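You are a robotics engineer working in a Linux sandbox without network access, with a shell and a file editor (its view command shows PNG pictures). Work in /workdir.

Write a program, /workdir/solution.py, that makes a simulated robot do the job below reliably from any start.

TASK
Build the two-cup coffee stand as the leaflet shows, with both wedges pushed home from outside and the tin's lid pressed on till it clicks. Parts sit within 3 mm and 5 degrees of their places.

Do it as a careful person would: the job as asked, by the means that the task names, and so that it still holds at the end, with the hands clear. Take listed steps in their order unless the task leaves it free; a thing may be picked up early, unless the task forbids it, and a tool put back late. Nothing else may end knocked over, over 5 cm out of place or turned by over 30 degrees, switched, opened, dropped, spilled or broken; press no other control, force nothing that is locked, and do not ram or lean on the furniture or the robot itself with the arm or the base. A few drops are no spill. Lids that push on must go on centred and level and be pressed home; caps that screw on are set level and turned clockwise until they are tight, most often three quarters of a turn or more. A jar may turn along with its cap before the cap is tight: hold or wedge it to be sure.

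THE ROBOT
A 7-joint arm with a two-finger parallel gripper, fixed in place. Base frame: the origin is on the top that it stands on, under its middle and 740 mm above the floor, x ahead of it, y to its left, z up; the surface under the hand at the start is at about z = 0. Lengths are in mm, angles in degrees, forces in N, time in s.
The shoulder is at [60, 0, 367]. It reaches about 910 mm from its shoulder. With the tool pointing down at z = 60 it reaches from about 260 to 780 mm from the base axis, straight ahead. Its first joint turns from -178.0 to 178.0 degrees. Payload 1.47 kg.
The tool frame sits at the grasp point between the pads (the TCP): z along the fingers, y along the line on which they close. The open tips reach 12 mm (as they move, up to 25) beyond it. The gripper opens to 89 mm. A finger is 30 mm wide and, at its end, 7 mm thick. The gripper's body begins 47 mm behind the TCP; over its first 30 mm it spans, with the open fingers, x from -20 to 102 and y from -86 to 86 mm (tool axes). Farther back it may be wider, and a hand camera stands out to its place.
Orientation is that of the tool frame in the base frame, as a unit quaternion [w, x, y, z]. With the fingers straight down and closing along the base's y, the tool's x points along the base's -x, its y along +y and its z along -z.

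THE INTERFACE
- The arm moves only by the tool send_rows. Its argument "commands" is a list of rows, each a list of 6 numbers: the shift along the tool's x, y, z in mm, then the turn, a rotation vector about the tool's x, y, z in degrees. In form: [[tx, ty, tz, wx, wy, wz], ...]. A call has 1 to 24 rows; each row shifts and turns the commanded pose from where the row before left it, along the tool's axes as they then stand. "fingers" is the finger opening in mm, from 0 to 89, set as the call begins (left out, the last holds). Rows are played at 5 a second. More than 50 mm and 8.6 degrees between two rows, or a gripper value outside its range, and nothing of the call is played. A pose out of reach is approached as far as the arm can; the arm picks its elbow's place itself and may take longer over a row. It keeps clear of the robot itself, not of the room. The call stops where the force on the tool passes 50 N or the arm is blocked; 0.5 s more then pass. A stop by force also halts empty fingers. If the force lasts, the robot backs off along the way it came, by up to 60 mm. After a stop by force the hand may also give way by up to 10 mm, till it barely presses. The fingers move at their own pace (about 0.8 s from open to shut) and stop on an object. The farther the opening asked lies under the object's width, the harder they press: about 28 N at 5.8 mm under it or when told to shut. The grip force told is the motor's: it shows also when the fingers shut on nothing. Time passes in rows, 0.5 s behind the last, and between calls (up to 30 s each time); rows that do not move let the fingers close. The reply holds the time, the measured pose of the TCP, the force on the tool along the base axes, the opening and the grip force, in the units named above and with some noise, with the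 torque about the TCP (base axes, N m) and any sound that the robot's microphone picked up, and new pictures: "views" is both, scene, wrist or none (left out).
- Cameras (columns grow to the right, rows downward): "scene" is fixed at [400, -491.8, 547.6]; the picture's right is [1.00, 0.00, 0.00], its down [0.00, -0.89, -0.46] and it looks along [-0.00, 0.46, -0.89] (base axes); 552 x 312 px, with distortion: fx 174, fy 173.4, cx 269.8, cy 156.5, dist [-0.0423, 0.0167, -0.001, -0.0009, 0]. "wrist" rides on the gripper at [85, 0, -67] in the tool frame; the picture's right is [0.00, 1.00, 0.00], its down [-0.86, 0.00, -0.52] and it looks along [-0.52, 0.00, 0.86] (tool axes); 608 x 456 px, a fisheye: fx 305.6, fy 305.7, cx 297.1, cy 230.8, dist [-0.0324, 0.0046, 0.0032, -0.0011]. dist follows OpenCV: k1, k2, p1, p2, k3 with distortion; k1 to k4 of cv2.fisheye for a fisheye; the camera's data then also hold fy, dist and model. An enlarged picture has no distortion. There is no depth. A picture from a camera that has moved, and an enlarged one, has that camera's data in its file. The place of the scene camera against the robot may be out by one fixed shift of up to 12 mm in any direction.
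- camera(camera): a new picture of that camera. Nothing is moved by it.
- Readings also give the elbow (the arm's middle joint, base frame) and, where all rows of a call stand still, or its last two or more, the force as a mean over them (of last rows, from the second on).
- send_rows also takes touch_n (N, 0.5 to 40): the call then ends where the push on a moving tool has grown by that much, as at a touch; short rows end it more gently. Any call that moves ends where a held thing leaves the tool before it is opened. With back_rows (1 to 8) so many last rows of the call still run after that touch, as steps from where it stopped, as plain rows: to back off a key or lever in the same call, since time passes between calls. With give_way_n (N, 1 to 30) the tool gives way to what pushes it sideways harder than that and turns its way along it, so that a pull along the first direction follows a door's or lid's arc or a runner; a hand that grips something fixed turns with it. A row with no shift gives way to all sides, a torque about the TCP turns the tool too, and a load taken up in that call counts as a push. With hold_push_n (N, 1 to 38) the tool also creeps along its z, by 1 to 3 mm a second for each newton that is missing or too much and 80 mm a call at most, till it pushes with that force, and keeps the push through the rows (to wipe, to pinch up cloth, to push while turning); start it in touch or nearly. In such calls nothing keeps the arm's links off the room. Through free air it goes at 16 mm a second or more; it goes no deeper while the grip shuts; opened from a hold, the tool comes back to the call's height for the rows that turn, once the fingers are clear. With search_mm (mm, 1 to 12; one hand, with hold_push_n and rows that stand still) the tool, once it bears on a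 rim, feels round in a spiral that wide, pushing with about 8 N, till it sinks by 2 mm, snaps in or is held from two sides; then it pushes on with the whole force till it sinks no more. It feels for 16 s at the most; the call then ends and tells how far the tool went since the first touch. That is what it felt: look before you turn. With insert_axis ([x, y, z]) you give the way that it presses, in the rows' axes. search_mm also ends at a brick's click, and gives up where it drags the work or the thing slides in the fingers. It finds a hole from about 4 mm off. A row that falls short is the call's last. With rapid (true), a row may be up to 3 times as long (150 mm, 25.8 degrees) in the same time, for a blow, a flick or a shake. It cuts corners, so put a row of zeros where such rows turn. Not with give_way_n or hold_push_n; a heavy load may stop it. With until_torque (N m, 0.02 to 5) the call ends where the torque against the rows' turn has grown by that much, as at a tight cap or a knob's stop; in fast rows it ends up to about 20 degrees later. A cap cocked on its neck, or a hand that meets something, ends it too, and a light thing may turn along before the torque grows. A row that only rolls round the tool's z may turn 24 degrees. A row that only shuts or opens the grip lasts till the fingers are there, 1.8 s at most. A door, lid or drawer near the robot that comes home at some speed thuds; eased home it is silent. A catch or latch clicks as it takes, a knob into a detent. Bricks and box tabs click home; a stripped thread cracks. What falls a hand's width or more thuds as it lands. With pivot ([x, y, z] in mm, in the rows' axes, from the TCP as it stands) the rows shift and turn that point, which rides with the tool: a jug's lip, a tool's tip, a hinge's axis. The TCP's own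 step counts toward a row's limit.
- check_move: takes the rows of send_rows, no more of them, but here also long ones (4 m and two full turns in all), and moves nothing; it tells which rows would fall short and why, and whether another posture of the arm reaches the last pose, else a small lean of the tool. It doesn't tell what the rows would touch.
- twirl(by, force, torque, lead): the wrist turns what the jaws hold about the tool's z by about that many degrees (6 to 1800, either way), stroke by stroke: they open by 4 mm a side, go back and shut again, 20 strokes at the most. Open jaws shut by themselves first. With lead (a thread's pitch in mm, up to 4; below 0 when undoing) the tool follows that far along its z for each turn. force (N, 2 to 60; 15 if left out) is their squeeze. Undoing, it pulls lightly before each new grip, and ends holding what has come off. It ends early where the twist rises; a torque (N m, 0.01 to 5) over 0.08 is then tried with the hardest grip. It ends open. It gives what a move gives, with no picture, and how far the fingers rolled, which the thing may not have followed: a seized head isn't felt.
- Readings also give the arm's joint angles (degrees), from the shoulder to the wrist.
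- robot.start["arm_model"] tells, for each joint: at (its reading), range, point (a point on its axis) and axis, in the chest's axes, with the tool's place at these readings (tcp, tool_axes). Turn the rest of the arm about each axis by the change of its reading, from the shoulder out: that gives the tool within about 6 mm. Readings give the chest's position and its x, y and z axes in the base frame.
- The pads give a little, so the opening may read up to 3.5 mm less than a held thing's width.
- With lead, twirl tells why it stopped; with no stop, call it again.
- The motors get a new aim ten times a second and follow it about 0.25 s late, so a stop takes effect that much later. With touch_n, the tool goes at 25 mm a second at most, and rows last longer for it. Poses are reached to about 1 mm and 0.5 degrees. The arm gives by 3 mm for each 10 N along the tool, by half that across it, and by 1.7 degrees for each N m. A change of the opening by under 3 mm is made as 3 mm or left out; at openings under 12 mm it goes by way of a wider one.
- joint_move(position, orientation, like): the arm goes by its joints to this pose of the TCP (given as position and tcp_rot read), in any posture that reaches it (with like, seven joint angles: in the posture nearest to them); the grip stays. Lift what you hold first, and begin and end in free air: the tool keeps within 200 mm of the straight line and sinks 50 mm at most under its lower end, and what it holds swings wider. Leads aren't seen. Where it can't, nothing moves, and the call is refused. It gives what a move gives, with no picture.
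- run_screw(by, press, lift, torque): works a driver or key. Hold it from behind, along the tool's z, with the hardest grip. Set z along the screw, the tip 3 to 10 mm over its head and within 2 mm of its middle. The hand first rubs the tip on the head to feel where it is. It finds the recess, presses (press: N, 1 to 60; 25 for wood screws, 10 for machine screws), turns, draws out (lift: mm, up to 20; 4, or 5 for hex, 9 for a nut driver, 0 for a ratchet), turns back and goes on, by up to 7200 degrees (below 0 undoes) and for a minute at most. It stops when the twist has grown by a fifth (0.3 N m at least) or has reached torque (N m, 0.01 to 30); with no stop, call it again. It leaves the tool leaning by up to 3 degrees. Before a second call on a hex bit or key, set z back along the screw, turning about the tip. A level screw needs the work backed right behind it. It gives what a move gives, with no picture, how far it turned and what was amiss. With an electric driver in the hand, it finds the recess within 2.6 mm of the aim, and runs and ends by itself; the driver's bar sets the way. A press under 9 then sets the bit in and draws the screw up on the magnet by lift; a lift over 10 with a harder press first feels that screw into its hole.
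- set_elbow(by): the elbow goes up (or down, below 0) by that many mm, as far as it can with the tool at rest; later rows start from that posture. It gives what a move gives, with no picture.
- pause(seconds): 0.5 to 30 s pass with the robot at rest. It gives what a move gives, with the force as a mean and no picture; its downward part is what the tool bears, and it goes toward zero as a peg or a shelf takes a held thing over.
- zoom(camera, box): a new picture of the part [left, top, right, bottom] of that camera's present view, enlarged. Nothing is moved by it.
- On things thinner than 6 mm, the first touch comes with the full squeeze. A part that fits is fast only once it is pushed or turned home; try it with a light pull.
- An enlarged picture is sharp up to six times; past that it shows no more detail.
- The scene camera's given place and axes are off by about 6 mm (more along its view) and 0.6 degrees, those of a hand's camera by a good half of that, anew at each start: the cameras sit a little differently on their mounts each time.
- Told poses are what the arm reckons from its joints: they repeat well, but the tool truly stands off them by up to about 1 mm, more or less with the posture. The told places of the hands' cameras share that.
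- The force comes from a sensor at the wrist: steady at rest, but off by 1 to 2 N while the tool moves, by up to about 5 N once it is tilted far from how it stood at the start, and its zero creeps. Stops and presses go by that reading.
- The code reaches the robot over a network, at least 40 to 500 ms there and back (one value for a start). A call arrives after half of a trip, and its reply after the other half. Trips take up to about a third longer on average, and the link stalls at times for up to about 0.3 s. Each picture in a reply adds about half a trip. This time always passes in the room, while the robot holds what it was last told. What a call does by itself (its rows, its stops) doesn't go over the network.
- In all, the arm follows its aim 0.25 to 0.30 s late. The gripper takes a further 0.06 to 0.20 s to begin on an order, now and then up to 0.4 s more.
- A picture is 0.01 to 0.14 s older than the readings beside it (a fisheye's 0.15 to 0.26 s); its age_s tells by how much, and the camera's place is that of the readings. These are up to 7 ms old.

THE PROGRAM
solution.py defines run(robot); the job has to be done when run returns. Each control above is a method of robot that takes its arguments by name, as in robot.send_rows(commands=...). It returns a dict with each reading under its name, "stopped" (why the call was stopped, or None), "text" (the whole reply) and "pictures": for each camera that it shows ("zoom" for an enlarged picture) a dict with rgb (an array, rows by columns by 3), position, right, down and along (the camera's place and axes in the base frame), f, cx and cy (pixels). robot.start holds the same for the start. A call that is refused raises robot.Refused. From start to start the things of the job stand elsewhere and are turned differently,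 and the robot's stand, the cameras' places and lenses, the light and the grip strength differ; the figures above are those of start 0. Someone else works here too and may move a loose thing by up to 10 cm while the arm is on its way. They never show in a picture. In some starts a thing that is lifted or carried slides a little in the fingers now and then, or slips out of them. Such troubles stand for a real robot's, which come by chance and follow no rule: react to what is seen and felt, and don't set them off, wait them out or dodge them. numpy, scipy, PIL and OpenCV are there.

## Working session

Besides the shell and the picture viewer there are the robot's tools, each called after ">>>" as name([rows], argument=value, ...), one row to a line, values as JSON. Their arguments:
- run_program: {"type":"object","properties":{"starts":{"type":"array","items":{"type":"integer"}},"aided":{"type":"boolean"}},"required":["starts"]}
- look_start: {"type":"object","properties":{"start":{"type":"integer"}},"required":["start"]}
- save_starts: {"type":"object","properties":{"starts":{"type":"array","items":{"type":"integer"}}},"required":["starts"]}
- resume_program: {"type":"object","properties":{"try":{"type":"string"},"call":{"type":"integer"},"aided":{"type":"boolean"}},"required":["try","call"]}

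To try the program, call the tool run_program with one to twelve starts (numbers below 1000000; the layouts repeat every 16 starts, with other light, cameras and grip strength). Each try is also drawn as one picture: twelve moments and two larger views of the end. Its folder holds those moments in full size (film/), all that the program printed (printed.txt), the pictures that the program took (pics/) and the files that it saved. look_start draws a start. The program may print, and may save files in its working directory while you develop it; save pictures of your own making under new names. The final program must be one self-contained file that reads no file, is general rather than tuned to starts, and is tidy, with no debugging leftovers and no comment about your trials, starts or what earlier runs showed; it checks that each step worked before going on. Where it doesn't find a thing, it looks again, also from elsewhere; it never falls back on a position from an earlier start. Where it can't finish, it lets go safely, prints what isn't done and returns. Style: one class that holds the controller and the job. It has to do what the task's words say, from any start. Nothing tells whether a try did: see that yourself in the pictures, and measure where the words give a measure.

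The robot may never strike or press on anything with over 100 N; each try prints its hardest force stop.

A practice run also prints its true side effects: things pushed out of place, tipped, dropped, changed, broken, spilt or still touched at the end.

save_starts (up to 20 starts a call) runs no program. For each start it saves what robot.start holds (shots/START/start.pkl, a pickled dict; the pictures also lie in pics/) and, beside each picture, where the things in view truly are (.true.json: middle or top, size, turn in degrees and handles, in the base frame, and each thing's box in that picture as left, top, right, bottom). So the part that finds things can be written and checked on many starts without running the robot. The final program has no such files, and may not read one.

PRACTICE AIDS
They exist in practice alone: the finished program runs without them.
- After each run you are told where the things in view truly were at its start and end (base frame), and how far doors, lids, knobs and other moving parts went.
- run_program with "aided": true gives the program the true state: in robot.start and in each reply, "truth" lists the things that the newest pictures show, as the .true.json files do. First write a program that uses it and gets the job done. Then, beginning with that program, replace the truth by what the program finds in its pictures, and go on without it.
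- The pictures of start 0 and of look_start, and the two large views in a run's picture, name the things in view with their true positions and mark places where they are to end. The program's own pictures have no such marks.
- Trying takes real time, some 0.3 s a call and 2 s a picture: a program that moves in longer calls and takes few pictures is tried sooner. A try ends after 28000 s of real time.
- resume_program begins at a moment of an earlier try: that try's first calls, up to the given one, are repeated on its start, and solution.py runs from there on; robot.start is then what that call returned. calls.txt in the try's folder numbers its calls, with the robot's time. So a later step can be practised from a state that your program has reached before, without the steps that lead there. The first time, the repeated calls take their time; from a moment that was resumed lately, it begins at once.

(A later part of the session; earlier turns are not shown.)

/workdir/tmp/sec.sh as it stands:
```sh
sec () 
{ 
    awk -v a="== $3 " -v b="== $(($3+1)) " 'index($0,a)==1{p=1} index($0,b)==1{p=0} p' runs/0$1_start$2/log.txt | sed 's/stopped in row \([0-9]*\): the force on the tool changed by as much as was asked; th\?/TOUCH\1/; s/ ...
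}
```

View /workdir/tmp/a.png

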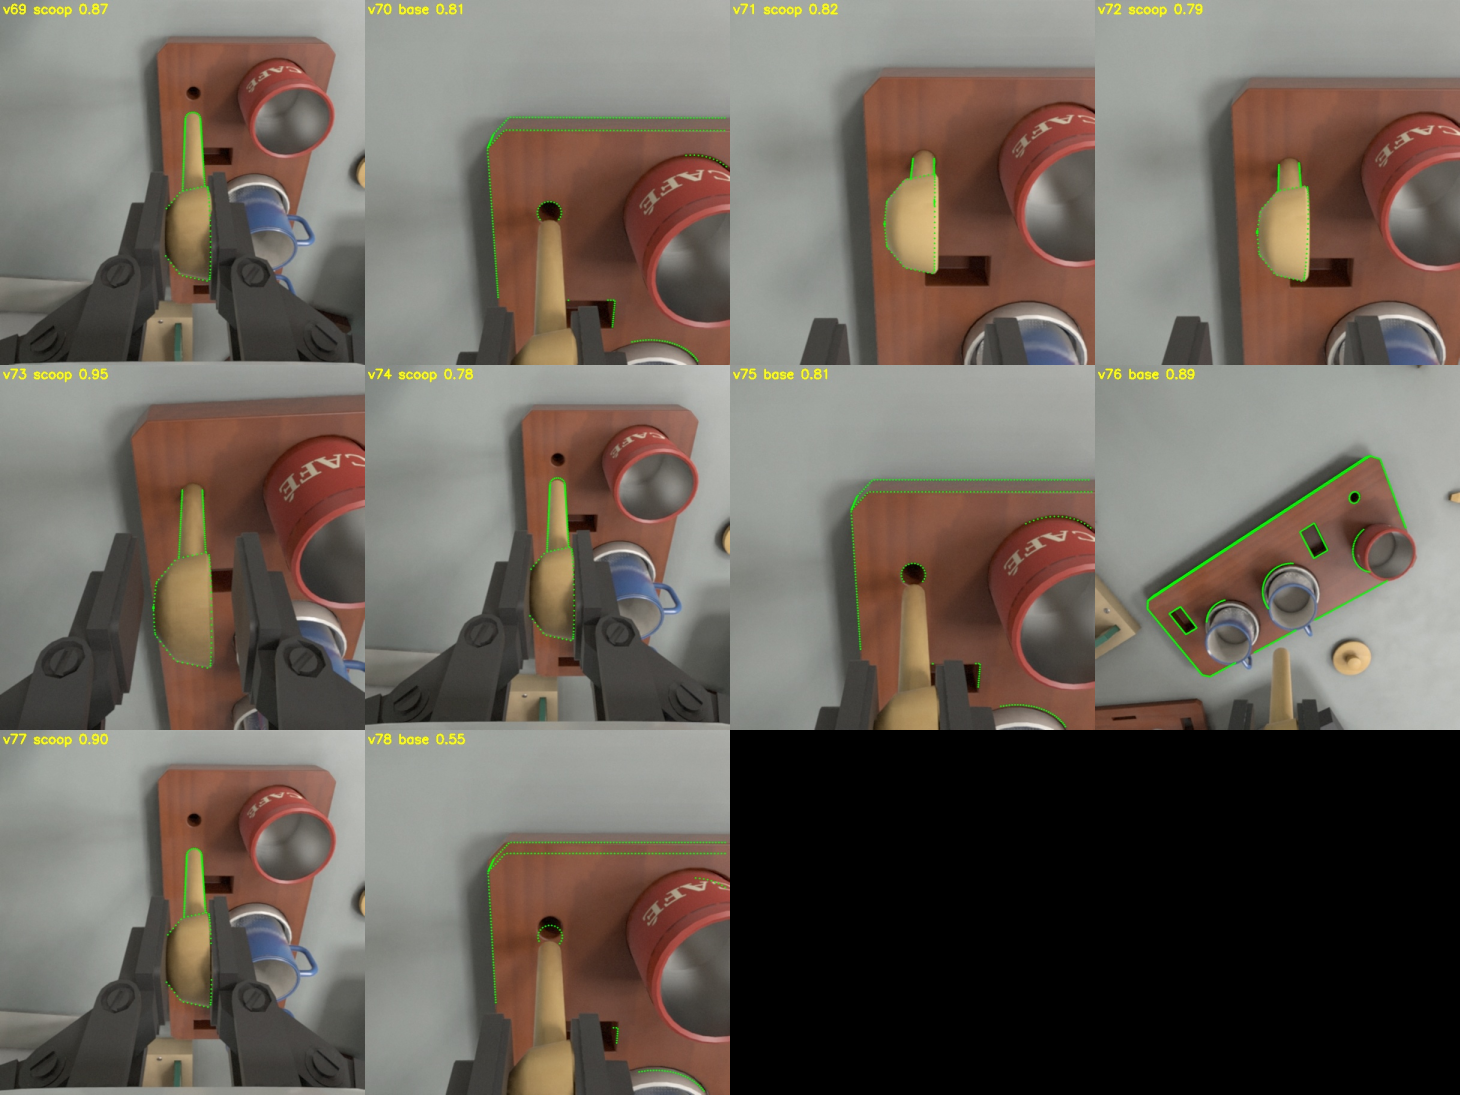

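```bash
cd /workdir; source tmp/sec.sh; sec 74 53 6 200 200 | tail -18; sec 74 53 7 30 200; sec 74 53 5 30 200; cat sheet.py
```

```text
 #674 t836.5 {'touch_n': 4} p[357.6, -271.6, 129.5] F[-0.1, -0.6, 0.1] w16.8/21.3 TOUCH3 
 #677 t839.7 {'touch_n': 4} p[357.9, -271.8, 129.3] F[-0.1, -0.4, -0.1] w16.8/20.7 TOUCH3 
 #680 t842.9 {'touch_n': 4} p[357.2, -270.8, 129.2] F[-0.2, -0.4, 0.1] w16.8/20.6 TOUCH3 
 #683 t846.0 {'touch_n': 4} p[356.5, -271.3, 129.3] F[0.0, -0.3, 0.3] w16.8/20.6 TOUCH3 
 #686 t849.1 {'touch_n': 4} p[356.9, -271.6, 129.1] F[0.2, -0.4, 0.1] w16.8/20.8 TOUCH3 
 #689 t852.2 {'touch_n': 4} p[357.4, -272.9, 129.1] F[-0.2, -0.4, 0.1] w16.8/21.0 TOUCH3 
 #692 t855.4 {'touch_n': 4} p[358.1, -271.9, 129.1] F[0.1, -0.2, -0.2] w16.8/21.3 TOUCH3 
 #695 t858.6 {'touch_n': 4} p[358.5, -270.8, 129.1] F[-0.2, -0.4, 0.0] w16.8/20.6 TOUCH3 
 #698 t861.7 {'touch_n': 4} p[357.7, -270.6, 129.3] F[-0.2, -0.4, 0.1] w16.8/20.8 TOUCH3 
 #701 t864.9 {'touch_n': 4} p[357.7, -269.6, 128.9] F[-0.4, 0.1, 0.4] w16.8/20.7 TOUCH3 
 #704 t868.0 {'touch_n': 4} p[356.9, -270.5, 129.1] F[-0.4, -0.4, 0.1] w16.8/21.1 TOUCH3 
 #707 t871.2 {'touch_n': 4} p[355.9, -270.9, 128.8] F[0.0, -0.6, 0.1] w16.8/20.8 TOUCH3 
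 #710 t874.4 {'touch_n': 4} p[356.1, -272.2, 128.9] F[-0.2, -0.6, 0.2] w16.8/20.4 TOUCH3 
 #713 t877.6 {'touch_n': 4} p[356.5, -272.9, 128.8] F[0.1, -0.5, 0.1] w16.8/20.8 TOUCH3 
 #716 t880.8 {'touch_n': 4} p[357.2, -272.8, 129.0] F[-0.2, -0.3, 0.3] w16.8/21.0 TOUCH3 
 #719 t883.9 {'touch_n': 4} p[358.6, -272.2, 128.8] F[-0.3, -0.4, 0.0] w16.8/21.1 TOUCH3 
GAVE UP scoop the scoop does not go in
 #724 t891.7 {'touch_n': 3} p[359.8, -281.9, 109.2] F[-0.4, -0.4, 0.2] w16.8/21.0 TOUCH7 
== 7 lid: call 731 t 908.9 cpu 78
 v91 tin ok 0.93 at [ 291.6 -274.2 20.3 0.5 0.2 0.7] d [ 0.1 -1.1 0. -0. 0. 0.1]
 grip lid #405 lean 12 yaw 107 spin None room 8.3
 v92 lid ok 0.83 at [ 157.9 -186.5 0. 1.8 0. 0. ] d [-0.5 -2.2 0. 0. 0. -0. ]
 v93 lid ok 0.89 at [ 157.5 -186.6 0. 1.8 0. 0. ] d [-0.4 -0.1 0. 0. 0. -0. ]
 spot [ 160. -400. 0. 1.83 0. 0. ] 0.3
 v94 held lid 0.88 0.88 at [ 165.1 -417.3 83. 1.9 -0. 0.2] d [ 0.3 0.2 -0.2 0. 0. 0. ]
 #751 t937.1 {'touch_n': 3} p[158.8, -395.4, 27.1] F[-0.7, -0.7, 0.3] w55.2/21.0 TOUCH6 
 grip lid #39 lean 0 yaw 47 spin 60 room 25.0
 v95 lid ok 0.91 at [ 159.6 -400. 0. 1.9 -0. 0. ] d [-0.6 0.8 0. 0. -0. 0.1]
 v96 lid ok 0.86 at [ 159.2 -400.7 0. 1.9 -0. 0. ] d [-0.5 -0.7 0. 0. -0. 0. ]
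 v97 held lid 0.95 0.95 at [ 289.8 -272.9 127.4 60.2 -0.2 0.1] d [-0.1 0. -0.2 -0. 0. 0. ]
 v98 tin ok 0.49 at [ 292.4 -273.6 20.3 0.4 0.2 0.7] d [ 0.9 -0.5 0. 0. -0. -0. ]
 #779 t972.0 {'touch_n': 4} p[292.9, -273.1, 119.2] F[0.0, -0.5, 0.1] w19.6/20.8 TOUCH4 
 #782 t975.3 {'touch_n': 4} p[293.2, -273.4, 119.0] F[-0.4, -0.8, 1.1] w19.6/20.7 TOUCH4 
 #785 t978.4 {'touch_n': 4} p[293.1, -273.1, 118.9] F[-0.2, -0.3, 1.0] w19.6/20.4 TOUCH3 
 #788 t981.5 {'touch_n': 4} p[292.5, -271.9, 119.1] F[0.0, -0.6, 0.1] w19.6/20.8 TOUCH3 
 #791 t984.7 {'touch_n': 4} p[291.8, -273.6, 118.5] F[-0.1, -0.5, -0.1] w19.6/20.7 TOUCH4 
 #794 t988.0 {'touch_n': 4} p[292.5, -274.3, 118.4] F[-0.4, -0.6, 0.6] w19.6/21.0 TOUCH4 
 #797 t991.1 {'touch_n': 4} p[292.7, -274.7, 118.1] F[-0.4, -0.6, 0.5] w19.6/20.9 TOUCH3 
 before press [-1.1 -0.96 4.24 0.11 -0.11 -0.05]
 #798 t993.5 {'touch_n': 38} p[292.4, -276.5, 112.2] F[-1.4, 0.4, 2.0] w19.2/20.7 TOUCH9 {'heard': 'snap'}
 after press [-2.65 -1.54 -1.66 -0.05 -0.35 0.03]
 v99 lid ok 0.84 at [ 292.4 -276.4 76.6 60.1 -0.4 0.3] d [-1.9 -0.9 0.4 0.3 -0.4 0. ]
 SEATED lid [-1.9 -0.9 0.4 0.3 -0.4 0. ] nominal [ 2.22 -3.09 0.82] ['snap']
== 5 tin: call 261 t 363.4 cpu 64
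 grip tin #143 lean 0 yaw 165 spin 0 room 25.0
 v62 tin ok 0.86 at [ 187.8 -285.5 0. -0.2 0. 0. ] d [-0.6 1.6 0. 0. 0. -0. ]
 v63 tin ok 0.81 at [ 188. -286.2 0. -0.2 0. 0. ] d [ 0.1 -0.7 0. 0. 0. 0. ]
 v64 held tin 0.81 0.82 at [ 288.3 -274.9 73. -0.1 1.1 0.4] d [-0.2 0.2 -0.1 0. 0. 1. ]
 v65 base ok 0.84 at [ 315.3 -149.8 27.8 -0. 0. 0. ] d [ 1.2 -0.7 0. 0. 0. 0. ]
 before press [ 0.51 -0.9 0.08 -0.06 0.41 -0.01]
 #285 t397.5 {'touch_n': 8} p[291.7, -276.0, 74.8] F[-0.1, 0.0, 0.4] w53.6/20.9 TOUCH4 
 after press [ 0.53 -0.3 -0.02 -0.06 0.28 0.09]
 v66 tin ok 0.98 at [ 292.5 -275.6 20.3 0.2 0.2 0.7] d [1.3 0.2 0.5 0.7 0.2 0.3]
 SEATED tin [1.3 0.2 0.5 0.7 0.2 0.3] nominal [1.27 0.16 0.45] []
import sys,glob,cv2
from tools import montage
r,st=sys.argv[1].split(':'); d=f'runs/{int(r):03d}_start{st}'; fs=[]
for a in sys.argv[2].split(','):
    if a[0].isdigit():
        lo,hi=(a.split('-')+[a])[:2]
        for n in range(int(lo),int(hi)+1): fs+=sorted(glob.glob(f'{d}/f{n:03d}*.jpg'))
    else: fs+=sorted(glob.glob(f'{d}/f*{a}.jpg'))
montage([cv2.imread(f)[...,::-1] for f in fs],int(sys.argv[3]) if len(sys.argv)>3 else 4,'tmp/a.png',float(sys.argv[4]) if len(sys.argv)>4 else 0.7)
```

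```bash
cd /workdir; cat src/c_class.py
```

```text
class CoffeeStand:
    """The controller and the job."""

    def __init__(self, robot):
        self.robot = robot
        model = robot.start["arm_model"]
        chest = np.array(robot.start["chest position"], float)
        self.arm = Record(axes=unit(np.array(model["axis"], float)), points=np.array(model["point"]) + chest,
                          at=np.array(model["at"]), limits=np.array(model["range"]),
                          tool=rotated(Rotation.from_matrix(np.array(model["tool_axes"]).T), model["tcp"] + chest))
        self.sounds = []
        self.note(robot.start)
        self.aim = self.tool
        self.fisheye = robot.start["pictures"]["wrist"]
        self.mount = inv(self.tool) @ camera_pose(self.fisheye)
        self.calibrated = False
        self.camera_error = np.zeros(6)
        self.surroundings = [self.thing("robot", pose())]
        self.things = []
        self.base = None
        self.clutter = 260
        self.held = None
        self.no_way = []

    @staticmethod
    def thing(kind, T):
        """A thing at the pose T. Its place is told from the base; its seat is where it was put in, so many times."""
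        return Record(kind=kind, shape=SHAPES[kind], T=T, place=None, seat=None, tries=0)

    # ------------------------------------------------------------ the arm's reach

    def forward(self, joints):
        """The tool's pose at these joint angles, and a point on each joint's axis and its direction."""
        T, points, axes = np.eye(4), [], []
        turns = Rotation.from_rotvec(self.arm.axes * (joints - self.arm.at)[:, None], degrees=True).as_matrix()
        for axis, point, turn in zip(self.arm.axes, self.arm.points, turns):
            points.append(apply(T, point))
            axes.append(T[:3, :3] @ axis)
            link = np.eye(4)
            link[:3, :3], link[:3, 3] = turn, point - turn @ point
            T = T @ link
        return T @ self.arm.tool, np.array(points), np.array(axes)

    def posture(self, T):
        """Joint angles for a pose, with the elbow up and room left at every joint; None where there are none."""
        low, high = self.arm.limits.T
        wrist = apply(T, [0, 0, -247]) - SHOULDER
        bearing = np.degrees(np.arctan2(wrist[1], wrist[0]))
        joints = np.array([bearing, 0, 0, 125, 0, 45, wrap(bearing + 90 - yaw_of(T @ pose(yaw=90)) + 180)])
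        joints = np.clip(joints, low + 10, high - 10)
        for _ in range(40):
            tool, points, axes = self.forward(joints)
            error = np.r_[T[:3, 3] - tool[:3, 3], 3.5 * untwist(T @ inv(tool))[3:]]
            jacobian = np.radians(np.vstack([np.cross(axes, tool[:3, 3] - points).T, 200 * axes.T]))
            wish = np.array([*joints[:2], 0, *joints[3:6], np.clip(joints[6], low[6] + 25, high[6] - 25)])
            weight = np.where(wish != joints, 0.01, 0)
            step = np.linalg.solve(jacobian.T @ jacobian + np.diag(weight + 0.004),
                                   jacobian.T @ error + weight * (wish - joints))
            joints = np.clip(joints + step * min(1, 20 / np.abs(step).max()), low, high)
            if np.abs(step).max() < 0.2:
                break
        roomy = (np.minimum(joints - low, high - joints) > [10, 10, 10, 6, 60, 10, 12]).all()
        unfolded = norm((points[5] - SHOULDER)[:2]) > 145 and joints[3] > 44
        return joints if roomy and unfolded and norm(error) < 2 else None

    def within_reach(self, T):
        """The pose, moved to or from the shoulder as far as the arm needs, and turned a little if need be.

        It keeps the elbow from leaning back towards the robot's post, and stays off points the arm found no way to.
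        """
        outward = unit((T[:3, 3] - SHOULDER) * [1, 1, 0])
        if norm((T[:3, 3] - SHOULDER)[:2]) > 450:
            outward = -outward
        for turn in (0, 15, -15):
            for way in range(0, 200, 30 if turn else 15):
                near = shifted(turned(T, pose(*T[:3, 3]), turn), way * outward)
                joints = self.posture(near)
                if (joints is not None and (joints[1] > -35 or not -92 < joints[0] < -20)
                        and all(norm(near[:3, 3] - point) > 25 for point in self.no_way)):
                    return near
        return None

    def room(self, shape, T, others, enough=25):
        """The least gap between a shape and the other things."""
        for other in self.surroundings + others:
            enough = gap(shape, T, other.shape, other.T, enough)
        return enough

    def others(self, part):
        return [thing for thing in self.things if thing is not part]

    # ------------------------------------------------------------ moves

    def note(self, reply):
        w, x, y, z = reply["tcp_rot"]
        self.tool = rotated(Rotation.from_quat([x, y, z, w]), reply["position"])
        self.width = reply["gripper_width"]
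        self.reply = reply
        self.sounds.append(reply.get("heard"))

    def send(self, rows, **options):
        self.note(self.robot.send_rows(commands=rows, **options))
        self.carry_along()

    def carry_along(self):
        """Keeps the held part's pose up to date, and notices when it has left the fingers."""
        if self.held:
            self.held.part.T = self.tool @ self.held.T
            if self.width < self.held.width - max(2.5, 0.3 * self.held.width):
                part = self.held.part
                part.T, self.held, self.aim = self.held.origin, None, self.tool
                raise RuntimeError(f"the {part.kind} slipped out of the fingers")

    def move(self, goal, touch=None, pace=40):
        """Moves straight to the goal, with touch only till the push has grown by so much. True if it got there."""
        start, rows = self.aim, rows_along(self.aim, goal, pace) + [[0.0] * 6]
        for first in range(0, len(rows), 24):
            self.send(rows[first:first + 24], **({"touch_n": touch} if touch else {}))
            if self.reply["stopped"] or norm(self.tool[:3, 3] - goal[:3, 3]) > 6 and first + 24 >= len(rows):
                way = goal[:3, 3] - start[:3, 3]
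                self.aim = between(start, goal, np.clip((self.tool - start)[:3, 3] @ way / (way @ way + 1e-9), 0, 1))
                if norm((self.aim - self.tool)[:3, 3]) > 3:
                    self.aim = self.tool
                return False
        self.aim = goal
        return True

    def go(self, goal, touch=None, pace=40):
        """A move through what should be free air."""
        start = self.aim
        if goal is None:
            raise RuntimeError("a pose is out of reach")
        if not self.move(goal, touch, pace):
            reason = self.reply["stopped"] or "out of reach"
            self.move(between(self.aim, start, min(1, 15 / (norm((start - self.aim)[:3, 3]) + 1e-9))))
            raise RuntimeError(f"a move ended early: {reason}")

    def feasible(self, rows):
        return "fall short" not in self.robot.check_move(commands=rows)["text"]

    def fingers(self, opening):
        self.send([[0.0] * 6] * 2, fingers=float(np.clip(opening, 0, 89)))

    def hang(self, T):
        """How far the hand and what it holds reach below the TCP."""
        points = hand_shape(20).corners
        if self.held:
            points = np.vstack([points, apply(self.held.T, self.held.part.shape.corners)])
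        return T[2, 3] - apply(T, points)[:, 2].min()

    def travel(self, goal):
        """Goes to a pose in free air, over everything that stands near the way."""
        if goal is None:
            raise RuntimeError("a pose is out of reach")
        start, way, height = self.aim[:2, 3], (goal - self.aim)[:2, 3], self.clutter
        for thing in self.others(self.held and self.held.part):
            middle = apply(thing.T, thing.shape.middle)[:2]
            nearest = start + way * np.clip((middle - start) @ way / (way @ way + 1e-9), 0, 1)
            if norm(middle - nearest) < 170 + thing.shape.radius:
                height = max(height, highest(thing.shape, thing.T))
        height += 35 + max(self.hang(self.aim), self.hang(goal))
        up, over = (self.within_reach(raised(T, max(0, height - T[2, 3]))) for T in (self.aim, goal))
        if up is not None and up[2, 3] > self.aim[2, 3] + 1:
            self.go(up)
        self.swing(over)
        if norm(over - goal) > 0.01:
            self.go(goal)

    def swing(self, goal, tries=2):
        """Goes by the joints; where the arm finds no way, in two halves."""
        joints = None if goal is None else self.posture(goal)
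        if joints is None:
            raise RuntimeError("a pose is out of reach")
        x, y, z, w = Rotation.from_matrix(goal[:3, :3]).as_quat()
        try:
            self.note(self.robot.joint_move(position=goal[:3, 3].tolist(), orientation=[w, x, y, z],
                                            like=joints.tolist()))
        except self.robot.Refused as refusal:
            if norm((goal - self.aim)[:3, 3]) < 250 and self.feasible(rows_along(self.aim, goal, 150)):
                self.go(goal, pace=30)
                return
            if not tries:
                self.no_way.append(goal[:3, 3])
                raise RuntimeError(f"the arm finds no way: {refusal}") from None
            half = self.forward((joints + self.reply["joint angles"]) / 2)[0]
            half = self.within_reach(raised(half, max(0, min(goal[2, 3], self.aim[2, 3]) - half[2, 3])))
            if half is not None:
                self.swing(half, tries - 1)
            self.swing(goal, tries - 1)
            return
        self.aim = self.tool if self.reply["stopped"] else goal
        self.carry_along()
        if self.reply["stopped"]:
            raise RuntimeError(f"a move ended early: {self.reply['stopped']}")

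    # ------------------------------------------------------------ looking

    def snap(self, centre=None, radius=None):
        """A picture of the wrist camera: the whole, or enlarged to show so much round a point."""
        if centre is None:
            picture = self.robot.camera(camera="wrist")["pictures"]["wrist"]
        else:
            camera = self.tool @ self.mount @ twist(self.camera_error)
            height, width = self.fisheye["rgb"].shape[:2]
            half = np.clip(self.fisheye["f"] * np.arctan(radius / norm(centre - camera[:3, 3])), 30, 200)
            u, v = np.clip(project(self.fisheye, camera, centre), half, [width - 1 - half, height - 1 - half])
            corners = [int(u - half), int(v - half), int(u + half), int(v + half)]
            picture = self.robot.zoom(camera="wrist", box=corners)["pictures"]["zoom"]
        told = camera_pose(picture)
        return Record(lens=picture, rgb=picture["rgb"], log=np.log(picture["rgb"].astype(np.float32) + 25), told=told,
                      camera=told @ twist(self.camera_error), width=self.width,
                      tool=told @ inv(self.mount) if self.calibrated else self.tool)

    def close_up(self, part, margin=8):
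        return self.snap(apply(part.T, part.shape.middle), part.shape.radius + margin)

    def viewpoint(self, point, yaw, lean, distance):
        """The tool's pose that shows a point from so far, a little over the picture's middle."""
        T = pointing_down(yaw, lean)
        sight = (T @ self.mount)[:3, :3] @ [0, -0.17, 0.985]
        return shifted(T, point - distance * sight - apply(T, self.mount[:3, 3]))

    def lookout(self, point, side=0):
        """The tool's pose that has the camera high over a point, with side more to one side; None if out of reach."""
        offset = point - SHOULDER
        bearing, reach = np.degrees(np.arctan2(offset[1], offset[0])), norm(offset[:2])
        lean = np.interp(reach, [150, 450, 800], [10, -15, -40]) if not side else np.interp(reach, [500, 800], [0, -20])
        goal = self.viewpoint(point, bearing + 180 + side, lean, 330)
        for height in (260, 300, 340):
            T = self.within_reach(raised(goal, max(0, height + self.hang(goal) - goal[2, 3])))
            if T is not None and self.room(hand_shape(89), T, [], 15) >= 15:
                return T
        return None

    def views_of(self, point, radius):
        """Enlarged pictures of what lies round a point, from two sides that show it."""
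        def screened(goal):
            eye = apply(goal, self.mount[:3, 3])
            near = point + 20 * unit(eye - point)
            return any(hidden(apply(inv(thing.T), [near]), apply(inv(thing.T), eye), planes, 0)[0]
                       for thing in self.surroundings + self.things for planes in thing.shape.planes)

        views, goals = [], [self.lookout(point, side) for side in (40, -40, 100, -100, 0, 150, -150)]
        for goal in sorted((goal for goal in goals if goal is not None), key=screened)[:2]:
            self.travel(goal)
            views.append(self.snap(point, radius))
        return views

    def blockers(self, part, view):
        hand = hand_shape(round(view.width + (2 if self.held else 0)), False)
        return [(hand, view.tool, 1.5)] + [(other.shape, other.T, 0.7) for other in self.others(part)]

    def fit(self, part, T, views, frame, spread, doubts=(1.5, 1, 0.7, 0.5, 0.35, 0.3), finger_views=()):
        """Moves a pose till the part's edges lie on those of the views; gives it and how well they then match.

        The pose changes in the axes of frame, in each of its six ways by about spread at most.
        With views of the open fingers, the camera's place on the hand is fitted too.
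        """
        start, change, error, calibrate = T, np.zeros(6), self.camera_error.copy(), bool(finger_views)
        stiffness = 1 / np.maximum(np.r_[spread, np.array([8, 8, 8, 1, 1, 1]) * calibrate], 1e-4) ** 2
        for turn, doubt in enumerate(doubts):
            if turn % 3 == 0:
                outlines = [(view, 1, *outline(part.shape, T, view, self.blockers(part, view))) for view in views]
                outlines += [(view, 0, *outline(FINGERTIPS, view.tool, view, [])) for view in finger_views]
            slopes, offsets, strengths, weights = [], [], [], []
            for view, moves, points, across, along in outlines:
                if len(points) < 25:
                    continue
                at = T if moves else view.tool
                points, across, along = apply(at, points), across @ at[:3, :3].T, along @ at[:3, :3].T
                offset, strength = edge_offsets(view, points, across, along, doubt)
                slopes.append(np.hstack([moves * levers(points, across, frame), -levers(points, across, view.camera)]))
                offsets.append(offset)
                strengths.append(strength)
                weights.append(np.full(len(points), (400 if moves else 1200) / len(points)))
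            if not slopes:
                return start, 0.0
            slopes, offsets, strengths, weights = map(np.concatenate, (slopes, offsets, strengths, weights))
            weights *= strengths / (strengths + 0.1) * np.exp(-0.5 * (offsets / doubt) ** 2)
            step = np.zeros(12)
            for _ in range(4):
                trust = weights / (1 + ((offsets - slopes @ step) / (0.5 * doubt)) ** 2)
                step = np.linalg.solve(slopes.T @ (slopes * trust[:, None]) + np.diag(stiffness),
                                       slopes.T @ (trust * offsets) - stiffness * np.r_[change, error * calibrate])
            change += step[:6]
            T = frame @ twist(change) @ inv(frame) @ start
            if calibrate:
                self.camera_error = error = error + step[6:]
                for view in [*views, *finger_views]:
                    view.camera = view.told @ twist(error)
        matched = np.clip(strengths / 0.045 - 1, 0, 1) * (np.abs(offsets - slopes @ step) < 0.4)
        return T, evenly(slopes[:, [0, 1, 5]]) @ matched

    def search(self, part, views, seeds, frame, reach, step=1, colour=None):
        """The poses of a part that lies like one of the seeds, but shifted in frame's xy plane; the likeliest first."""
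        steps, middle, found = np.arange(-reach, reach + 0.1, step), apply(seeds[0], part.shape.middle), []
        shifts = grid(steps, steps, 0)[:, :2]
        sights = [(view, self.blockers(part, view) if step < 2 else [],
                   *edge_maps(view, norm(middle - view.camera[:3, 3]) / view.lens["f"] / step, colour))
                  for view in views]
        for T in seeds:
            scores = np.mean([edge_scores(part.shape, T, *sight, frame, shifts) for sight in sights], axis=0)
            scores -= 0.03 * norm(shifts, axis=1) / reach
            for rank in range(2):
                best = scores.argmax()
                found.append((scores[best] - 0.03 * rank, shifted(T, frame[:3, :2] @ shifts[best])))
                scores[norm(shifts - shifts[best], axis=1) < 2.5 * step] = -1
        return [T for _, T in sorted(found, key=lambda pair: -pair[0])]

    def measure(self, part, view, reach=0, turns=(0,), spread=(3, 3, 0, 0, 0, 3), frame=None, least=0.42):
        """Updates a part's pose from a view, searching so far round it. False if its edges are not there."""
        frame = pose(*apply(part.T, part.shape.middle)) if frame is None else frame
        seeds = [turned(part.T, frame, turn) for turn in turns]
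        starts = self.search(part, [view], seeds, frame, reach)[:3 + len(seeds)] if reach else []
        fits = [self.fit(part, T, [view], frame, spread) for T in [part.T] + starts]
        T, score = max(fits, key=lambda fit: fit[1] + 0.02 * (fit is fits[0]))
        self.last_fit = Record(T=T, share=score)
        if score < least:
            return False
        part.T = T
        return True

    def calibrate(self):
        """Finds how the camera truly sits on the hand, from views of the fingers and of the base all round."""
        base, views, finger_views = self.base, [], []
        offset = base.T[:3, 3] - SHOULDER
        bearing = np.degrees(np.arctan2(offset[1], offset[0]))
        for side, lean, distance in ((-125, -20, 330), (-50, 0, 350), (15, 20, 380), (115, -15, 340)):
            goal = self.within_reach(self.viewpoint(base.T[:3, 3], bearing + 180 + side, lean, distance))
            if goal is None:
                continue
            self.travel(goal)
            self.fingers(89)
            views += [self.snap(apply(base.T, [0, y, 0]), 112) for y in (-80, 80)]
            finger_views.append(self.snap())
        self.mount = twist(np.mean([untwist(inv(view.tool) @ view.told) for view in finger_views]
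                                   + [untwist(self.mount)], axis=0))
        for view in finger_views:
            view.tool = view.told @ inv(self.mount)
        best = Record(share=0, T=base.T, error=np.zeros(6))
        for start in (pose(), pose(), pose(4, 4), pose(-4, -4), pose(4, -4), pose(-4, 4)):
            T, share = self.fit(base, best.T @ start, views, best.T, (20, 20, 0.2, 0, 0, 5),
                                (5, 5, 4, 3, 3, 2, 2, 1.5, 1, 1, 0.7, 0.5, 0.4, 0.3, 0.3), finger_views)
            if share > best.share + 0.01:
                best = Record(share=share, T=pose(*T[:2, 3], BASE_TOP, yaw_of(T)), error=self.camera_error)
            if best.share > 0.7 and start[0, 3]:
                break
        self.last_fit = best
        self.calibrated = best.share > 0.45
        base.T, self.camera_error = best.T, best.error * self.calibrated
        return self.calibrated

    # ------------------------------------------------------------ finding

    def scan(self, points, side=0):
        """Whole pictures from over these points of the table."""
        views = []
        self.fingers(89)
        for point in points:
            goal = self.lookout(np.r_[point, 0], side)
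            if goal is not None:
                self.travel(goal)
                views.append(self.snap())
                views[-1].colours = colour_maps(views[-1].rgb)
        return views

    def confirm(self, part):
        """Looks from above whether a part is about where it is thought to be, and measures it."""
        if not self.calibrated:
            return self.calibrate()
        goal = self.lookout(apply(part.T, part.shape.middle))
        if goal is None:
            return False
        self.travel(goal)
        turns = np.array(TURNS.get(part.kind, (0, 1.5, -1.5)))
        turns = np.r_[turns, turns + 180] if part.kind == "wedge" else turns
        return self.measure(part, self.close_up(part, 22), 12, turns, least=0.25 if part.kind in RACKS else 0.42)

    def discover(self, kind, views):
        """Finds a standing thing by its colours, in the views or else in new ones, and confirms it by its edges."""
        part = self.thing(kind, pose())
        self.base = self.base or part
        for side in (None, 0, 60, -60):
            views = views if side is None else self.scan(SCAN, side)
            for view in views:
                view.camera = view.told @ twist(self.camera_error)
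            for part.T in likely_poses(kind, views, self.things):
                if self.confirm(part):
                    return part
        raise RuntimeError(f"the {kind} is nowhere to be seen")

    def survey(self):
        """Finds the base, the two racks with what they hold, and the loose parts."""
        views = self.scan(SCAN)
        self.things.append(self.discover("base", views))
        for name, held in RACKS.items():
            rack = self.discover(name, views)
            self.things += [self.thing(kind, rack.T @ place) for kind, place in held]
        self.surroundings.append(self.thing("leaflet and wall", self.things[1].T))
        self.clutter = 120
        for kind in LOOSE:
            self.things.append(self.discover(kind, views))
        self.map_table()

    def map_table(self):
        """Notes where there is known to be table: among all the things, and among the small loose ones."""
        small = [ring(40, 0, *thing.T[:2, 3], 8) for thing in self.things if thing.kind in LOOSE[1:]]
        every = small + [apply(thing.T, thing.shape.corners) for thing in self.things]
        self.table, self.field = (np.insert(ConvexHull(np.vstack(points)[:, :2]).equations, 2, 0, 1)
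                                  for points in (every, small))

    def judge(self, part, start, views, tilt):
        """Fits a pose, free to tilt by about so much, to the views; gives how well it shows in each, and the pose."""
        frame, scores = pose(*apply(start, part.shape.middle)), []
        spread, doubts = (3, 3, 0.7 * tilt, tilt, tilt, 4), (2, 2, 1.5, 1.5, 1, 1, 0.7, 0.5, 0.35)
        T = self.fit(part, start, views, frame, spread, doubts)[0]
        for view in views:
            shown = len(outline(part.shape, T, view, self.blockers(part, view))[0])
            whole = len(outline(part.shape, T, view, [])[0])
            score = self.fit(part, T, [view], frame, (0.7, 0.7, 0, 0, 0, 0), (0.7, 0.5, 0.35, 0.3))[1]
            scores.append(score * min(1, 0.4 + shown / (whole + 1)))
        centres = [apply(other.T, other.shape.centre) for other in self.others(part)]
        taken = norm(centres - apply(T, part.shape.centre), axis=1).min() < 10
        possible = not taken and lowest(part.shape, T) > -5 and (part.kind != "board" or tilt_of(T) < 90)
        if part.kind == "tin" and mouth_is_red(T, views):
            T = T @ pose(z=62, pitch=180)
        return possible * (min(scores) + np.mean(scores)) / 2, T

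    def any_attitude(self, part, views, point, reach):
        """The likeliest poses of a part that lies or leans anyhow near a point, by a search from coarse to fine."""
        def varied(T):
            middle = pose(*apply(T, shape.middle))
            nudge = twist(step * np.r_[0, 0, 1.2, [80 / shape.radius] * 3] * chance.normal(size=6))
            T = middle @ nudge @ inv(middle) @ T
            if step > 2 and chance.random() < 0.4:
                spin, flip = chance.uniform(0, 360), 180 * (chance.random() < 0.3)
                T = T @ pose(*shape.middle, spin, flip) @ pose(*-shape.middle)
            return raised(T, max(0, -2 - lowest(shape, T)))

        shape, chance = part.shape, np.random.default_rng(0)
        seeds = [grounded(shape, rotated(turn)) for turn in Rotation.random(4000, chance)]
        seeds = sorted(seeds, key=lambda T: apply(T, shape.centre)[2] * chance.uniform(0.3, 1))[:1500]
        seeds = [shifted(T, point + [0, 0, chance.uniform(0, 20)]) for T in seeds]
        rounds = ((10, 100), (7, 80), (5, 60), (4, 40), (3, 25), (2, 12), (1.5, 10))
        for step, keep in rounds[0 if shape.radius > 80 else 2:]:
            best = []
            for T in self.search(part, views, seeds, pose(), reach, step, COLOURS[part.kind]):
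                if len(best) < keep and all(np.abs(apply(T - other, shape.corners)).max() > 2 * step for other in best):
                    best.append(T)
            seeds, reach = best + [varied(T) for T in best for _ in range(18)], 2 * step
        return best

    def make_out(self, part, point, seeds, reach, anyhow=False):
        """The pose of a part that lies near a point like one of the seeds, or else anyhow, and how well it shows."""
        views, fits = self.views_of(point, part.shape.radius + reach + 25 * anyhow + 5), [(0, None)]
        if len(views) == 2:
            fits += [self.judge(part, T, views, 1) for T in self.search(part, views, seeds, pose(), reach)[:10]]
            if anyhow and max(score for score, _ in fits) < 0.72:
                floor = np.r_[point[:2], lowest(part.shape, seeds[0])]
                starts = self.any_attitude(part, views, floor, reach + max(20, part.shape.radius / 2))
                fits += [(score - 0.04, T) for score, T in (self.judge(part, T, views, 4) for T in starts)]
        self.last_fit = Record(views=views, fits=fits)
        return max(fits, key=lambda fit: fit[0])

    def find_again(self, part, near, stood=True):
        """Finds a part that has fallen or been moved near a point: where it stood, in its seat, or lying anyhow.

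        A doubtful match counts only once pictures from other sides have shown no better one.
        """
        for T in [part.T] * stood + ([] if part.place is None else [self.base.T @ part.place]):
            middle = apply(T, part.shape.middle)
            if norm((middle - near)[:2]) < 60 + part.shape.radius / 2:
                on_its_flange = [T @ pose(z=33, pitch=180)] * (part.kind == "collar")
                score, T = self.make_out(part, middle, [T] + on_its_flange, 8)
                if score > 0.5:
                    part.T = T
                    return
        yaws = np.linspace(0, 360, int(1.5 * part.shape.radius), endpoint=False)
        others, here, best = self.others(part), [near[:2]], (0, None)
        for points, side, enough in ((here, 0, 0.68), (here, 70, 0.6), (here, -70, 0.55),
                                     (SCAN, 0, 0.5), (SCAN, 60, 0.5), (SCAN, -60, 0.5)):
            places = patches(part.kind, self.scan(points, side), others)
            places = [place for place in places if not any(contains(thing, place) for thing in self.surroundings)]
            places = sorted(places, key=lambda place: norm((place - near)[:2]))[:4]
            if side == 70:
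                places.append(np.r_[near[:2], level_under(near, others)])
            for place in places:
                seeds = [pose(*place, yaw) @ rest for rest in rests(part.kind)
                         for yaw in (yaws[:1] if part.kind in ROUND and abs(rest[2, 2]) > 0.99 else yaws)]
                found = self.make_out(part, apply(seeds[0], part.shape.middle), seeds, 22, anyhow=True)
                best = max(best, found, key=lambda fit: fit[0])
                if best[0] > 0.68:
                    break
            if best[0] > enough:
                part.T = best[1]
                return
        raise RuntimeError(f"the {part.kind} is nowhere to be seen")
```

```bash
cd /workdir; for f in runs/0[4-7]*/log.txt; do awk -v f=$f '/^TROUBLE/{t=$0; n=1; next} n==1 && / base ok/{split(f,a,"/"); print a[2], substr(t,9,60), "|", $0; n=0}' $f; done | sed 's/  */ /g' | cut -c1-190 | awk '{k=$1; c[k]++; if (c[k]<=2) print}' | tail -70; sed -n 1,200p src/dev.py | grep -n "def \|pkl" 
```

```text
045_start16 332 477.8 the lid slipped out of the fingers | t: 477.8 posi | v71 base ok 0.84 at [ 317. -249.7 27.8 -0.1 -0. 0. ] d [ 1.6 1. 0. 0. -0. 0.1]
045_start16 387 556.2 the upright slipped out of the fingers | t: 556.2 | v81 base ok 0.92 at [ 315.8 -250.4 27.8 -0.1 -0. 0. ] d [-1.1 -0.8 0. 0. -0. -0.1]
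045_start19 333 545.2 the lid slipped out of the fingers | t: 545.2 posi | v71 base ok 0.85 at [ 314.9 -249.5 27.8 -0.2 0. -0. ] d [ 0.2 0.5 -0. -0. -0. 0. ]
045_start19 395 645.5 the upright slipped out of the fingers | t: 645.5 | v84 base ok 0.86 at [ 314.9 -249.5 27.8 -0.2 0. -0. ] d [ 0.2 0.5 -0. -0. -0. -0. ]
045_start22 309 416.5 the lid slipped out of the fingers | t: 416.5 posi | v68 base ok 0.92 at [ 316.1 -250.2 27.8 -0.1 0. 0. ] d [ 1.5 0.8 -0. -0. -0. -0. ]
045_start22 364 490.1 the upright slipped out of the fingers | t: 490.1 | v78 base ok 0.92 at [ 315.5 -250.7 27.8 -0.1 0. 0. ] d [-0.6 -0.5 -0. -0. -0. -0. ]
045_start25 332 497.5 the lid slipped out of the fingers | t: 497.5 posi | v71 base ok 0.90 at [ 316.2 -251.4 27.8 -0.2 -0. 0. ] d [-0. -0.3 0. -0. -0. 0. ]
045_start25 387 580.5 the upright slipped out of the fingers | t: 580.5 | v81 base ok 0.90 at [ 316.3 -251.6 27.8 -0.2 -0. 0. ] d [ 0.1 -0.4 0. -0. -0. 0. ]
045_start28 334 484.2 the lid slipped out of the fingers | t: 484.2 posi | v71 base ok 0.89 at [ 314.7 -249.5 27.8 -0.3 0. 0. ] d [ 0.3 0.6 -0. -0. -0. -0.1]
045_start28 389 562.4 the upright slipped out of the fingers | t: 562.4 | v81 base ok 0.87 at [ 314.7 -249.7 27.8 -0.2 0. 0. ] d [ 0.4 0.4 -0. -0. -0. -0. ]
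045_start37 385 531.8 the lid slipped out of the fingers | t: 531.8 posi | v79 base ok 0.93 at [ 315.8 -150. 27.8 -0. -0. 0. ] d [ 0.8 0.6 -0. -0. -0. 0.1]
045_start37 440 611.1 the upright slipped out of the fingers | t: 611.1 | v89 base ok 0.94 at [ 315.6 -149.9 27.8 0. -0. 0. ] d [ 0.6 0.7 -0. -0. -0. 0.1]
046_start16 388 557.0 the upright slipped out of the fingers | t: 557.0 | v81 base ok 0.90 at [ 315.6 -250.2 27.8 -0.1 -0. 0. ] d [-1.4 -0.5 0. 0. -0. -0. ]
046_start16 520 802.9 the rail slipped out of the fingers | t: 802.9 pos | v103 base ok 0.95 at [ 315.8 -250.2 27.8 -0.1 -0. 0. ] d [ 0.9 -0.1 -0. -0. 0. -0. ]
047_start22 365 489.1 the upright slipped out of the fingers | t: 489.1 | v78 base ok 0.90 at [ 315.6 -251.2 27.8 -0.2 0. 0. ] d [-0.5 -1. 0. -0. 0. -0.1]
047_start22 385 514.2 the hand has no room to take the upright | t: 514. | v84 base ok 0.92 at [ 315.6 -251.3 27.8 -0.2 0. 0. ] d [-0.5 -1.1 0. -0. 0. -0.1]
048_start22 365 488.8 the upright slipped out of the fingers | t: 488.8 | v78 base ok 0.89 at [ 315.5 -250.8 27.8 -0.2 0. 0. ] d [-0.6 -0.6 -0. -0. -0. -0.1]
048_start22 395 557.4 a move ended early: stopped in row 1: the force on | v86 base ok 0.93 at [ 315.2 -250.5 27.8 -0.1 0. 0. ] d [-0.9 -0.3 -0. -0. 0. -0. ]
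050_start20 90 165.9 the dish slipped out of the fingers | t: 165.9 posi | v32 base ok 0.92 at [ 316.8 -250.3 27.8 -0. -0. 0. ] d [ 1.5 0.1 -0. 0. -0. -0. ]
050_start20 329 548.3 the tin slipped out of the fingers | t: 548.3 posi | v74 base ok 0.87 at [ 317.1 -249.9 27.8 -0.5 0. 0. ] d [ 1.9 0.9 -0. -0. 0. -0.4]
050_start27 229 354.3 the cup slipped out of the fingers | t: 354.3 posi | v57 base ok 0.95 at [ 315. -249.9 27.8 -0.2 0. 0. ] d [ 0.1 0.8 0. 0. -0. -0.1]
050_start27 367 683.6 the tin slipped out of the fingers | t: 683.6 posi | v87 base ok 0.94 at [ 315. -249.2 27.8 -0. -0. 0. ] d [ 0.1 1.5 -0. -0. -0. 0. ]
050_start29 116 198.7 the dish slipped out of the fingers | t: 198.7 pos | v37 base ok 0.91 at [ 314.8 -248.9 27.8 0.1 0. 0. ] d [0.3 0.7 0. 0. 0. 0. ]
050_start29 199 332.5 the cup slipped out of the fingers | t: 332.5 posi | v51 base ok 0.87 at [ 314.7 -249.4 27.8 -0.1 0. 0. ] d [ 0. 0.6 0. 0. -0. -0.1]
050_start30 93 171.8 the dish slipped out of the fingers | t: 171.8 posi | v32 base ok 0.86 at [ 315.5 -249.7 27.8 -0.1 -0. 0. ] d [ 0.1 0.2 -0. 0. -0. -0.1]
050_start30 328 540.8 the scoop slipped out of the fingers | t: 540.8 po | v71 base ok 0.87 at [ 315.9 -249.9 27.8 -0.1 -0. 0. ] d [ 0.5 0.3 -0. -0. -0. -0. ]
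050_start31 205 352.0 the cup slipped out of the fingers | t: 352.0 posi | v49 base ok 0.93 at [ 315.3 -250. 27.8 -0.3 -0. 0. ] d [ 0.4 1.2 -0. -0. -0. -0.1]
050_start31 331 581.0 the scoop slipped out of the fingers | t: 581.0 po | v73 base ok 0.86 at [ 315.8 -250.1 27.8 -0.3 0. 0. ] d [ 0.3 1.1 0. -0. 0. -0. ]
050_start40 205 317.4 the cup slipped out of the fingers | t: 317.4 posi | v49 base ok 0.94 at [ 315.2 -249.5 27.8 -0.1 0. 0. ] d [ 0.2 0.7 0. -0. -0. -0.1]
050_start40 226 372.5 there is no free spot for the cup | t: 372.5 posit | v55 base ok 0.89 at [ 317.8 -249.5 27.8 1.2 0. 0. ] d [2.8 0.7 0. 0. 0. 1.1]
051_start48 272 447.8 the tin slipped out of the fingers | t: 447.8 posi | v60 base ok 0.92 at [ 315.8 -249.6 27.8 0.1 -0. 0. ] d [ 0.5 1.2 -0. -0. -0. 0.2]
051_start48 334 558.2 the scoop slipped out of the fingers | t: 558.2 po | v73 base ok 0.89 at [ 317.5 -250.2 27.8 -0.7 -0. 0. ] d [ 1.6 0.5 -0. -0. 0. -0.5]
051_start49 271 412.1 the tin slipped out of the fingers | t: 412.1 posi | v60 base ok 0.83 at [ 316. -248.8 27.8 0.1 0. 0. ] d [1.2 2. 0. 0. 0. 0.1]
051_start49 308 475.2 the tin does not go home | t: 475.2 position: [292 | v70 base ok 0.92 at [ 314.8 -249.5 27.8 -0. 0. 0. ] d [-0.5 0.8 0. 0. 0. -0.1]
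051_start50 95 190.2 the dish slipped out of the fingers | t: 190.2 posi | v32 base ok 0.92 at [ 316.1 -249.9 27.8 -0.1 0. 0. ] d [ 0.3 0.6 0. 0. 0. -0.1]
051_start50 237 458.7 the cup slipped out of the fingers | t: 458.7 posi | v57 base ok 0.90 at [ 316.4 -250.2 27.8 -0.2 0. 0. ] d [ 1.1 0.7 0. 0. 0. -0.1]
051_start51 308 585.6 the tin does not go home | t: 585.6 position: [291 | v71 base ok 0.88 at [ 315.4 -251. 27.8 -0.1 0. 0. ] d [-0.2 0.3 0. 0. 0. -0. ]
051_start51 348 661.4 the scoop slipped out of the fingers | t: 661.4 po | v77 base ok 0.87 at [ 315.4 -250.3 27.8 -0.1 -0. 0. ] d [-0. 0.7 0. -0. 0. -0. ]
051_start52 172 258.8 the hand has no room to take the wedge | t: 258.8 | v49 base ok 0.79 at [ 315.7 -250.4 27.8 -0. -0. 0. ] d [ 0.9 0.5 0. 0. 0. -0.1]
051_start52 186 275.8 the hand has no room to take the wedge | t: 275.8 | v53 base ok 0.87 at [ 315. -250. 27.8 0.1 -0. 0. ] d [0.3 0.9 0. 0. 0. 0. ]
051_start53 92 155.9 the dish slipped out of the fingers | t: 155.9 posi | v32 base ok 0.91 at [ 316.4 -145.2 27.8 0.2 -0. 0. ] d [ 1.3 2.9 -0. 0. -0. 0.2]
051_start53 326 476.0 the scoop slipped out of the fingers | t: 476.0 po | v70 base ok 0.90 at [ 315. -147. 27.8 0. -0. 0. ] d [-0.3 3.2 0. 0. 0. 0. ]
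054_start54 381 640.5 the upright does not go home | t: 640.5 position: | v80 base ok 0.92 at [ 314.1 -251. 27.8 -0. 0. 0. ] d [-0.6 0.1 0. 0. 0. -0. ]
068_start72 703 1356.4 the collar slipped out of the fingers | t: 1356.4 | v131 base ok 1.00 at [ 315.2 -249.7 27.8 -0.1 0. 0. ] d [ 0.2 0.5 -0. -0. 0. 0.1]
068_start77 148 213.6 the wedge slipped out of the fingers | t: 213.6 po | v42 base ok 0.93 at [ 315.6 -250.1 27.8 -0.1 -0. 0. ] d [ 0.4 0.2 -0. -0. -0. -0.1]
068_start77 306 461.2 the tin slipped out of the fingers | t: 461.2 posi | v73 base ok 0.87 at [ 316.6 -248.2 27.8 0. -0. 0. ] d [ 1.4 2.1 -0. 0. -0. 0. ]
068_start85 536 774.4 the board slipped out of the fingers | t: 774.4 po | v105 base ok 0.96 at [ 315.3 -148.9 27.8 -0. 0. 0. ] d [ 0.1 0.8 -0. -0. 0. -0. ]
068_start85 916 1316.3 the sock does not go in | t: 1316.3 position: [23 | v159 base ok 0.89 at [ 314.8 -148.7 27.8 -0.1 0. 0. ] d [-0.4 0.9 -0. -0. 0. -0.1]
070_start71 663 975.4 the crest slipped out of the fingers | t: 975.4 po | v119 base ok 1.00 at [ 315. -250.3 27.8 -0. 0. 0. ] d [ 0.1 0. -0. -0. 0. 0.1]
070_start71 801 1330.3 the crest is nowhere to be seen | t: 1330.3 posit | v162 base ok 1.00 at [ 314.9 -250.2 27.8 -0. 0. 0. ] d [-0. 0.2 -0. -0. 0. 0. ]
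071_start74 615 998.5 the crest slipped out of the fingers | t: 998.5 po | v110 base ok 0.99 at [ 316. -250.5 27.8 -0. 0. -0. ] d [-0.1 0.2 -0. -0. 0. 0. ]
071_start74 784 1344.0 a move ended early: out of reach | t: 1344.0 posi | v140 base ok 0.99 at [ 315.8 -250.4 27.8 -0. 0. -0. ] d [-0.2 0.3 -0. -0. 0. 0. ]
073_start88 236 403.8 the cup slipped out of the fingers | t: 403.8 posi | v55 base ok 0.93 at [ 315.4 -252. 27.8 0.1 -0. 0. ] d [-1. -1.2 -0. -0. 0. -0.1]
074_start53 394 525.7 the scoop does not go in | t: 525.7 position: [358 | v76 base ok 0.89 at [ 314.9 -145.9 27.8 0.2 0. 0. ] d [-0.5 3.6 0. 0. 0. 0.3]
074_start53 459 597.2 the scoop does not go in | t: 597.2 position: [358 | v79 base ok 0.86 at [ 314.5 -144.8 27.8 0.4 0. 0. ] d [0.2 0.5 0. 0. 0. 0.2]
074_start88 434 678.3 the upright does not go home | t: 678.3 position: | v87 base ok 0.88 at [ 314.3 -254.3 27.8 0.1 0. -0. ] d [-2.2 -2. -0. -0. 0. -0.2]
5:def print(*a, **k): builtins.print(*a, file=LOG)
11:def six(T):
16:    def __init__(s, robot):
19:    def __getattr__(s, name):
20:        def call(**k):
41:    def snap(self, *a, **k):
48:            pickle.dump(d, open(f"v{self.count:03d}.pkl", "wb"))
51:    def true(self, part, T):
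59:    def draw(self, part, view, was, T, ok, share, **extra):
67:            pickle.dump(dict(kind=part.kind, was=was, T=T, index=([t is part for t in self.things]+[True]).index(True), **extra), open(f"f{view.number:03d}{part.kind}.pkl", "wb"))
69:    def measure(self, part, view, *a, **k):
77:    def measure_held(self):
83:    def choose_grip(self, part, *a, **k):
89:    def free_spot(self, part, *a):
92:    def calibrate(self):
95:    def press(self, *a, **k):
102:    def checkpoint(self, name):
106:        pickle.dump(state, open(f"state{self.robot.n}.pkl", "wb"))
110:    def find_again(self, part, near, stood=True):
113:    def make_out(self, part, point, ways, reach, anyhow=False):
121:    def drag_spot(self, part, *a):
124:    def report(self, part):
127:    def squeeze_home(self, *a):
133:    def recover(self, part, trouble):
```

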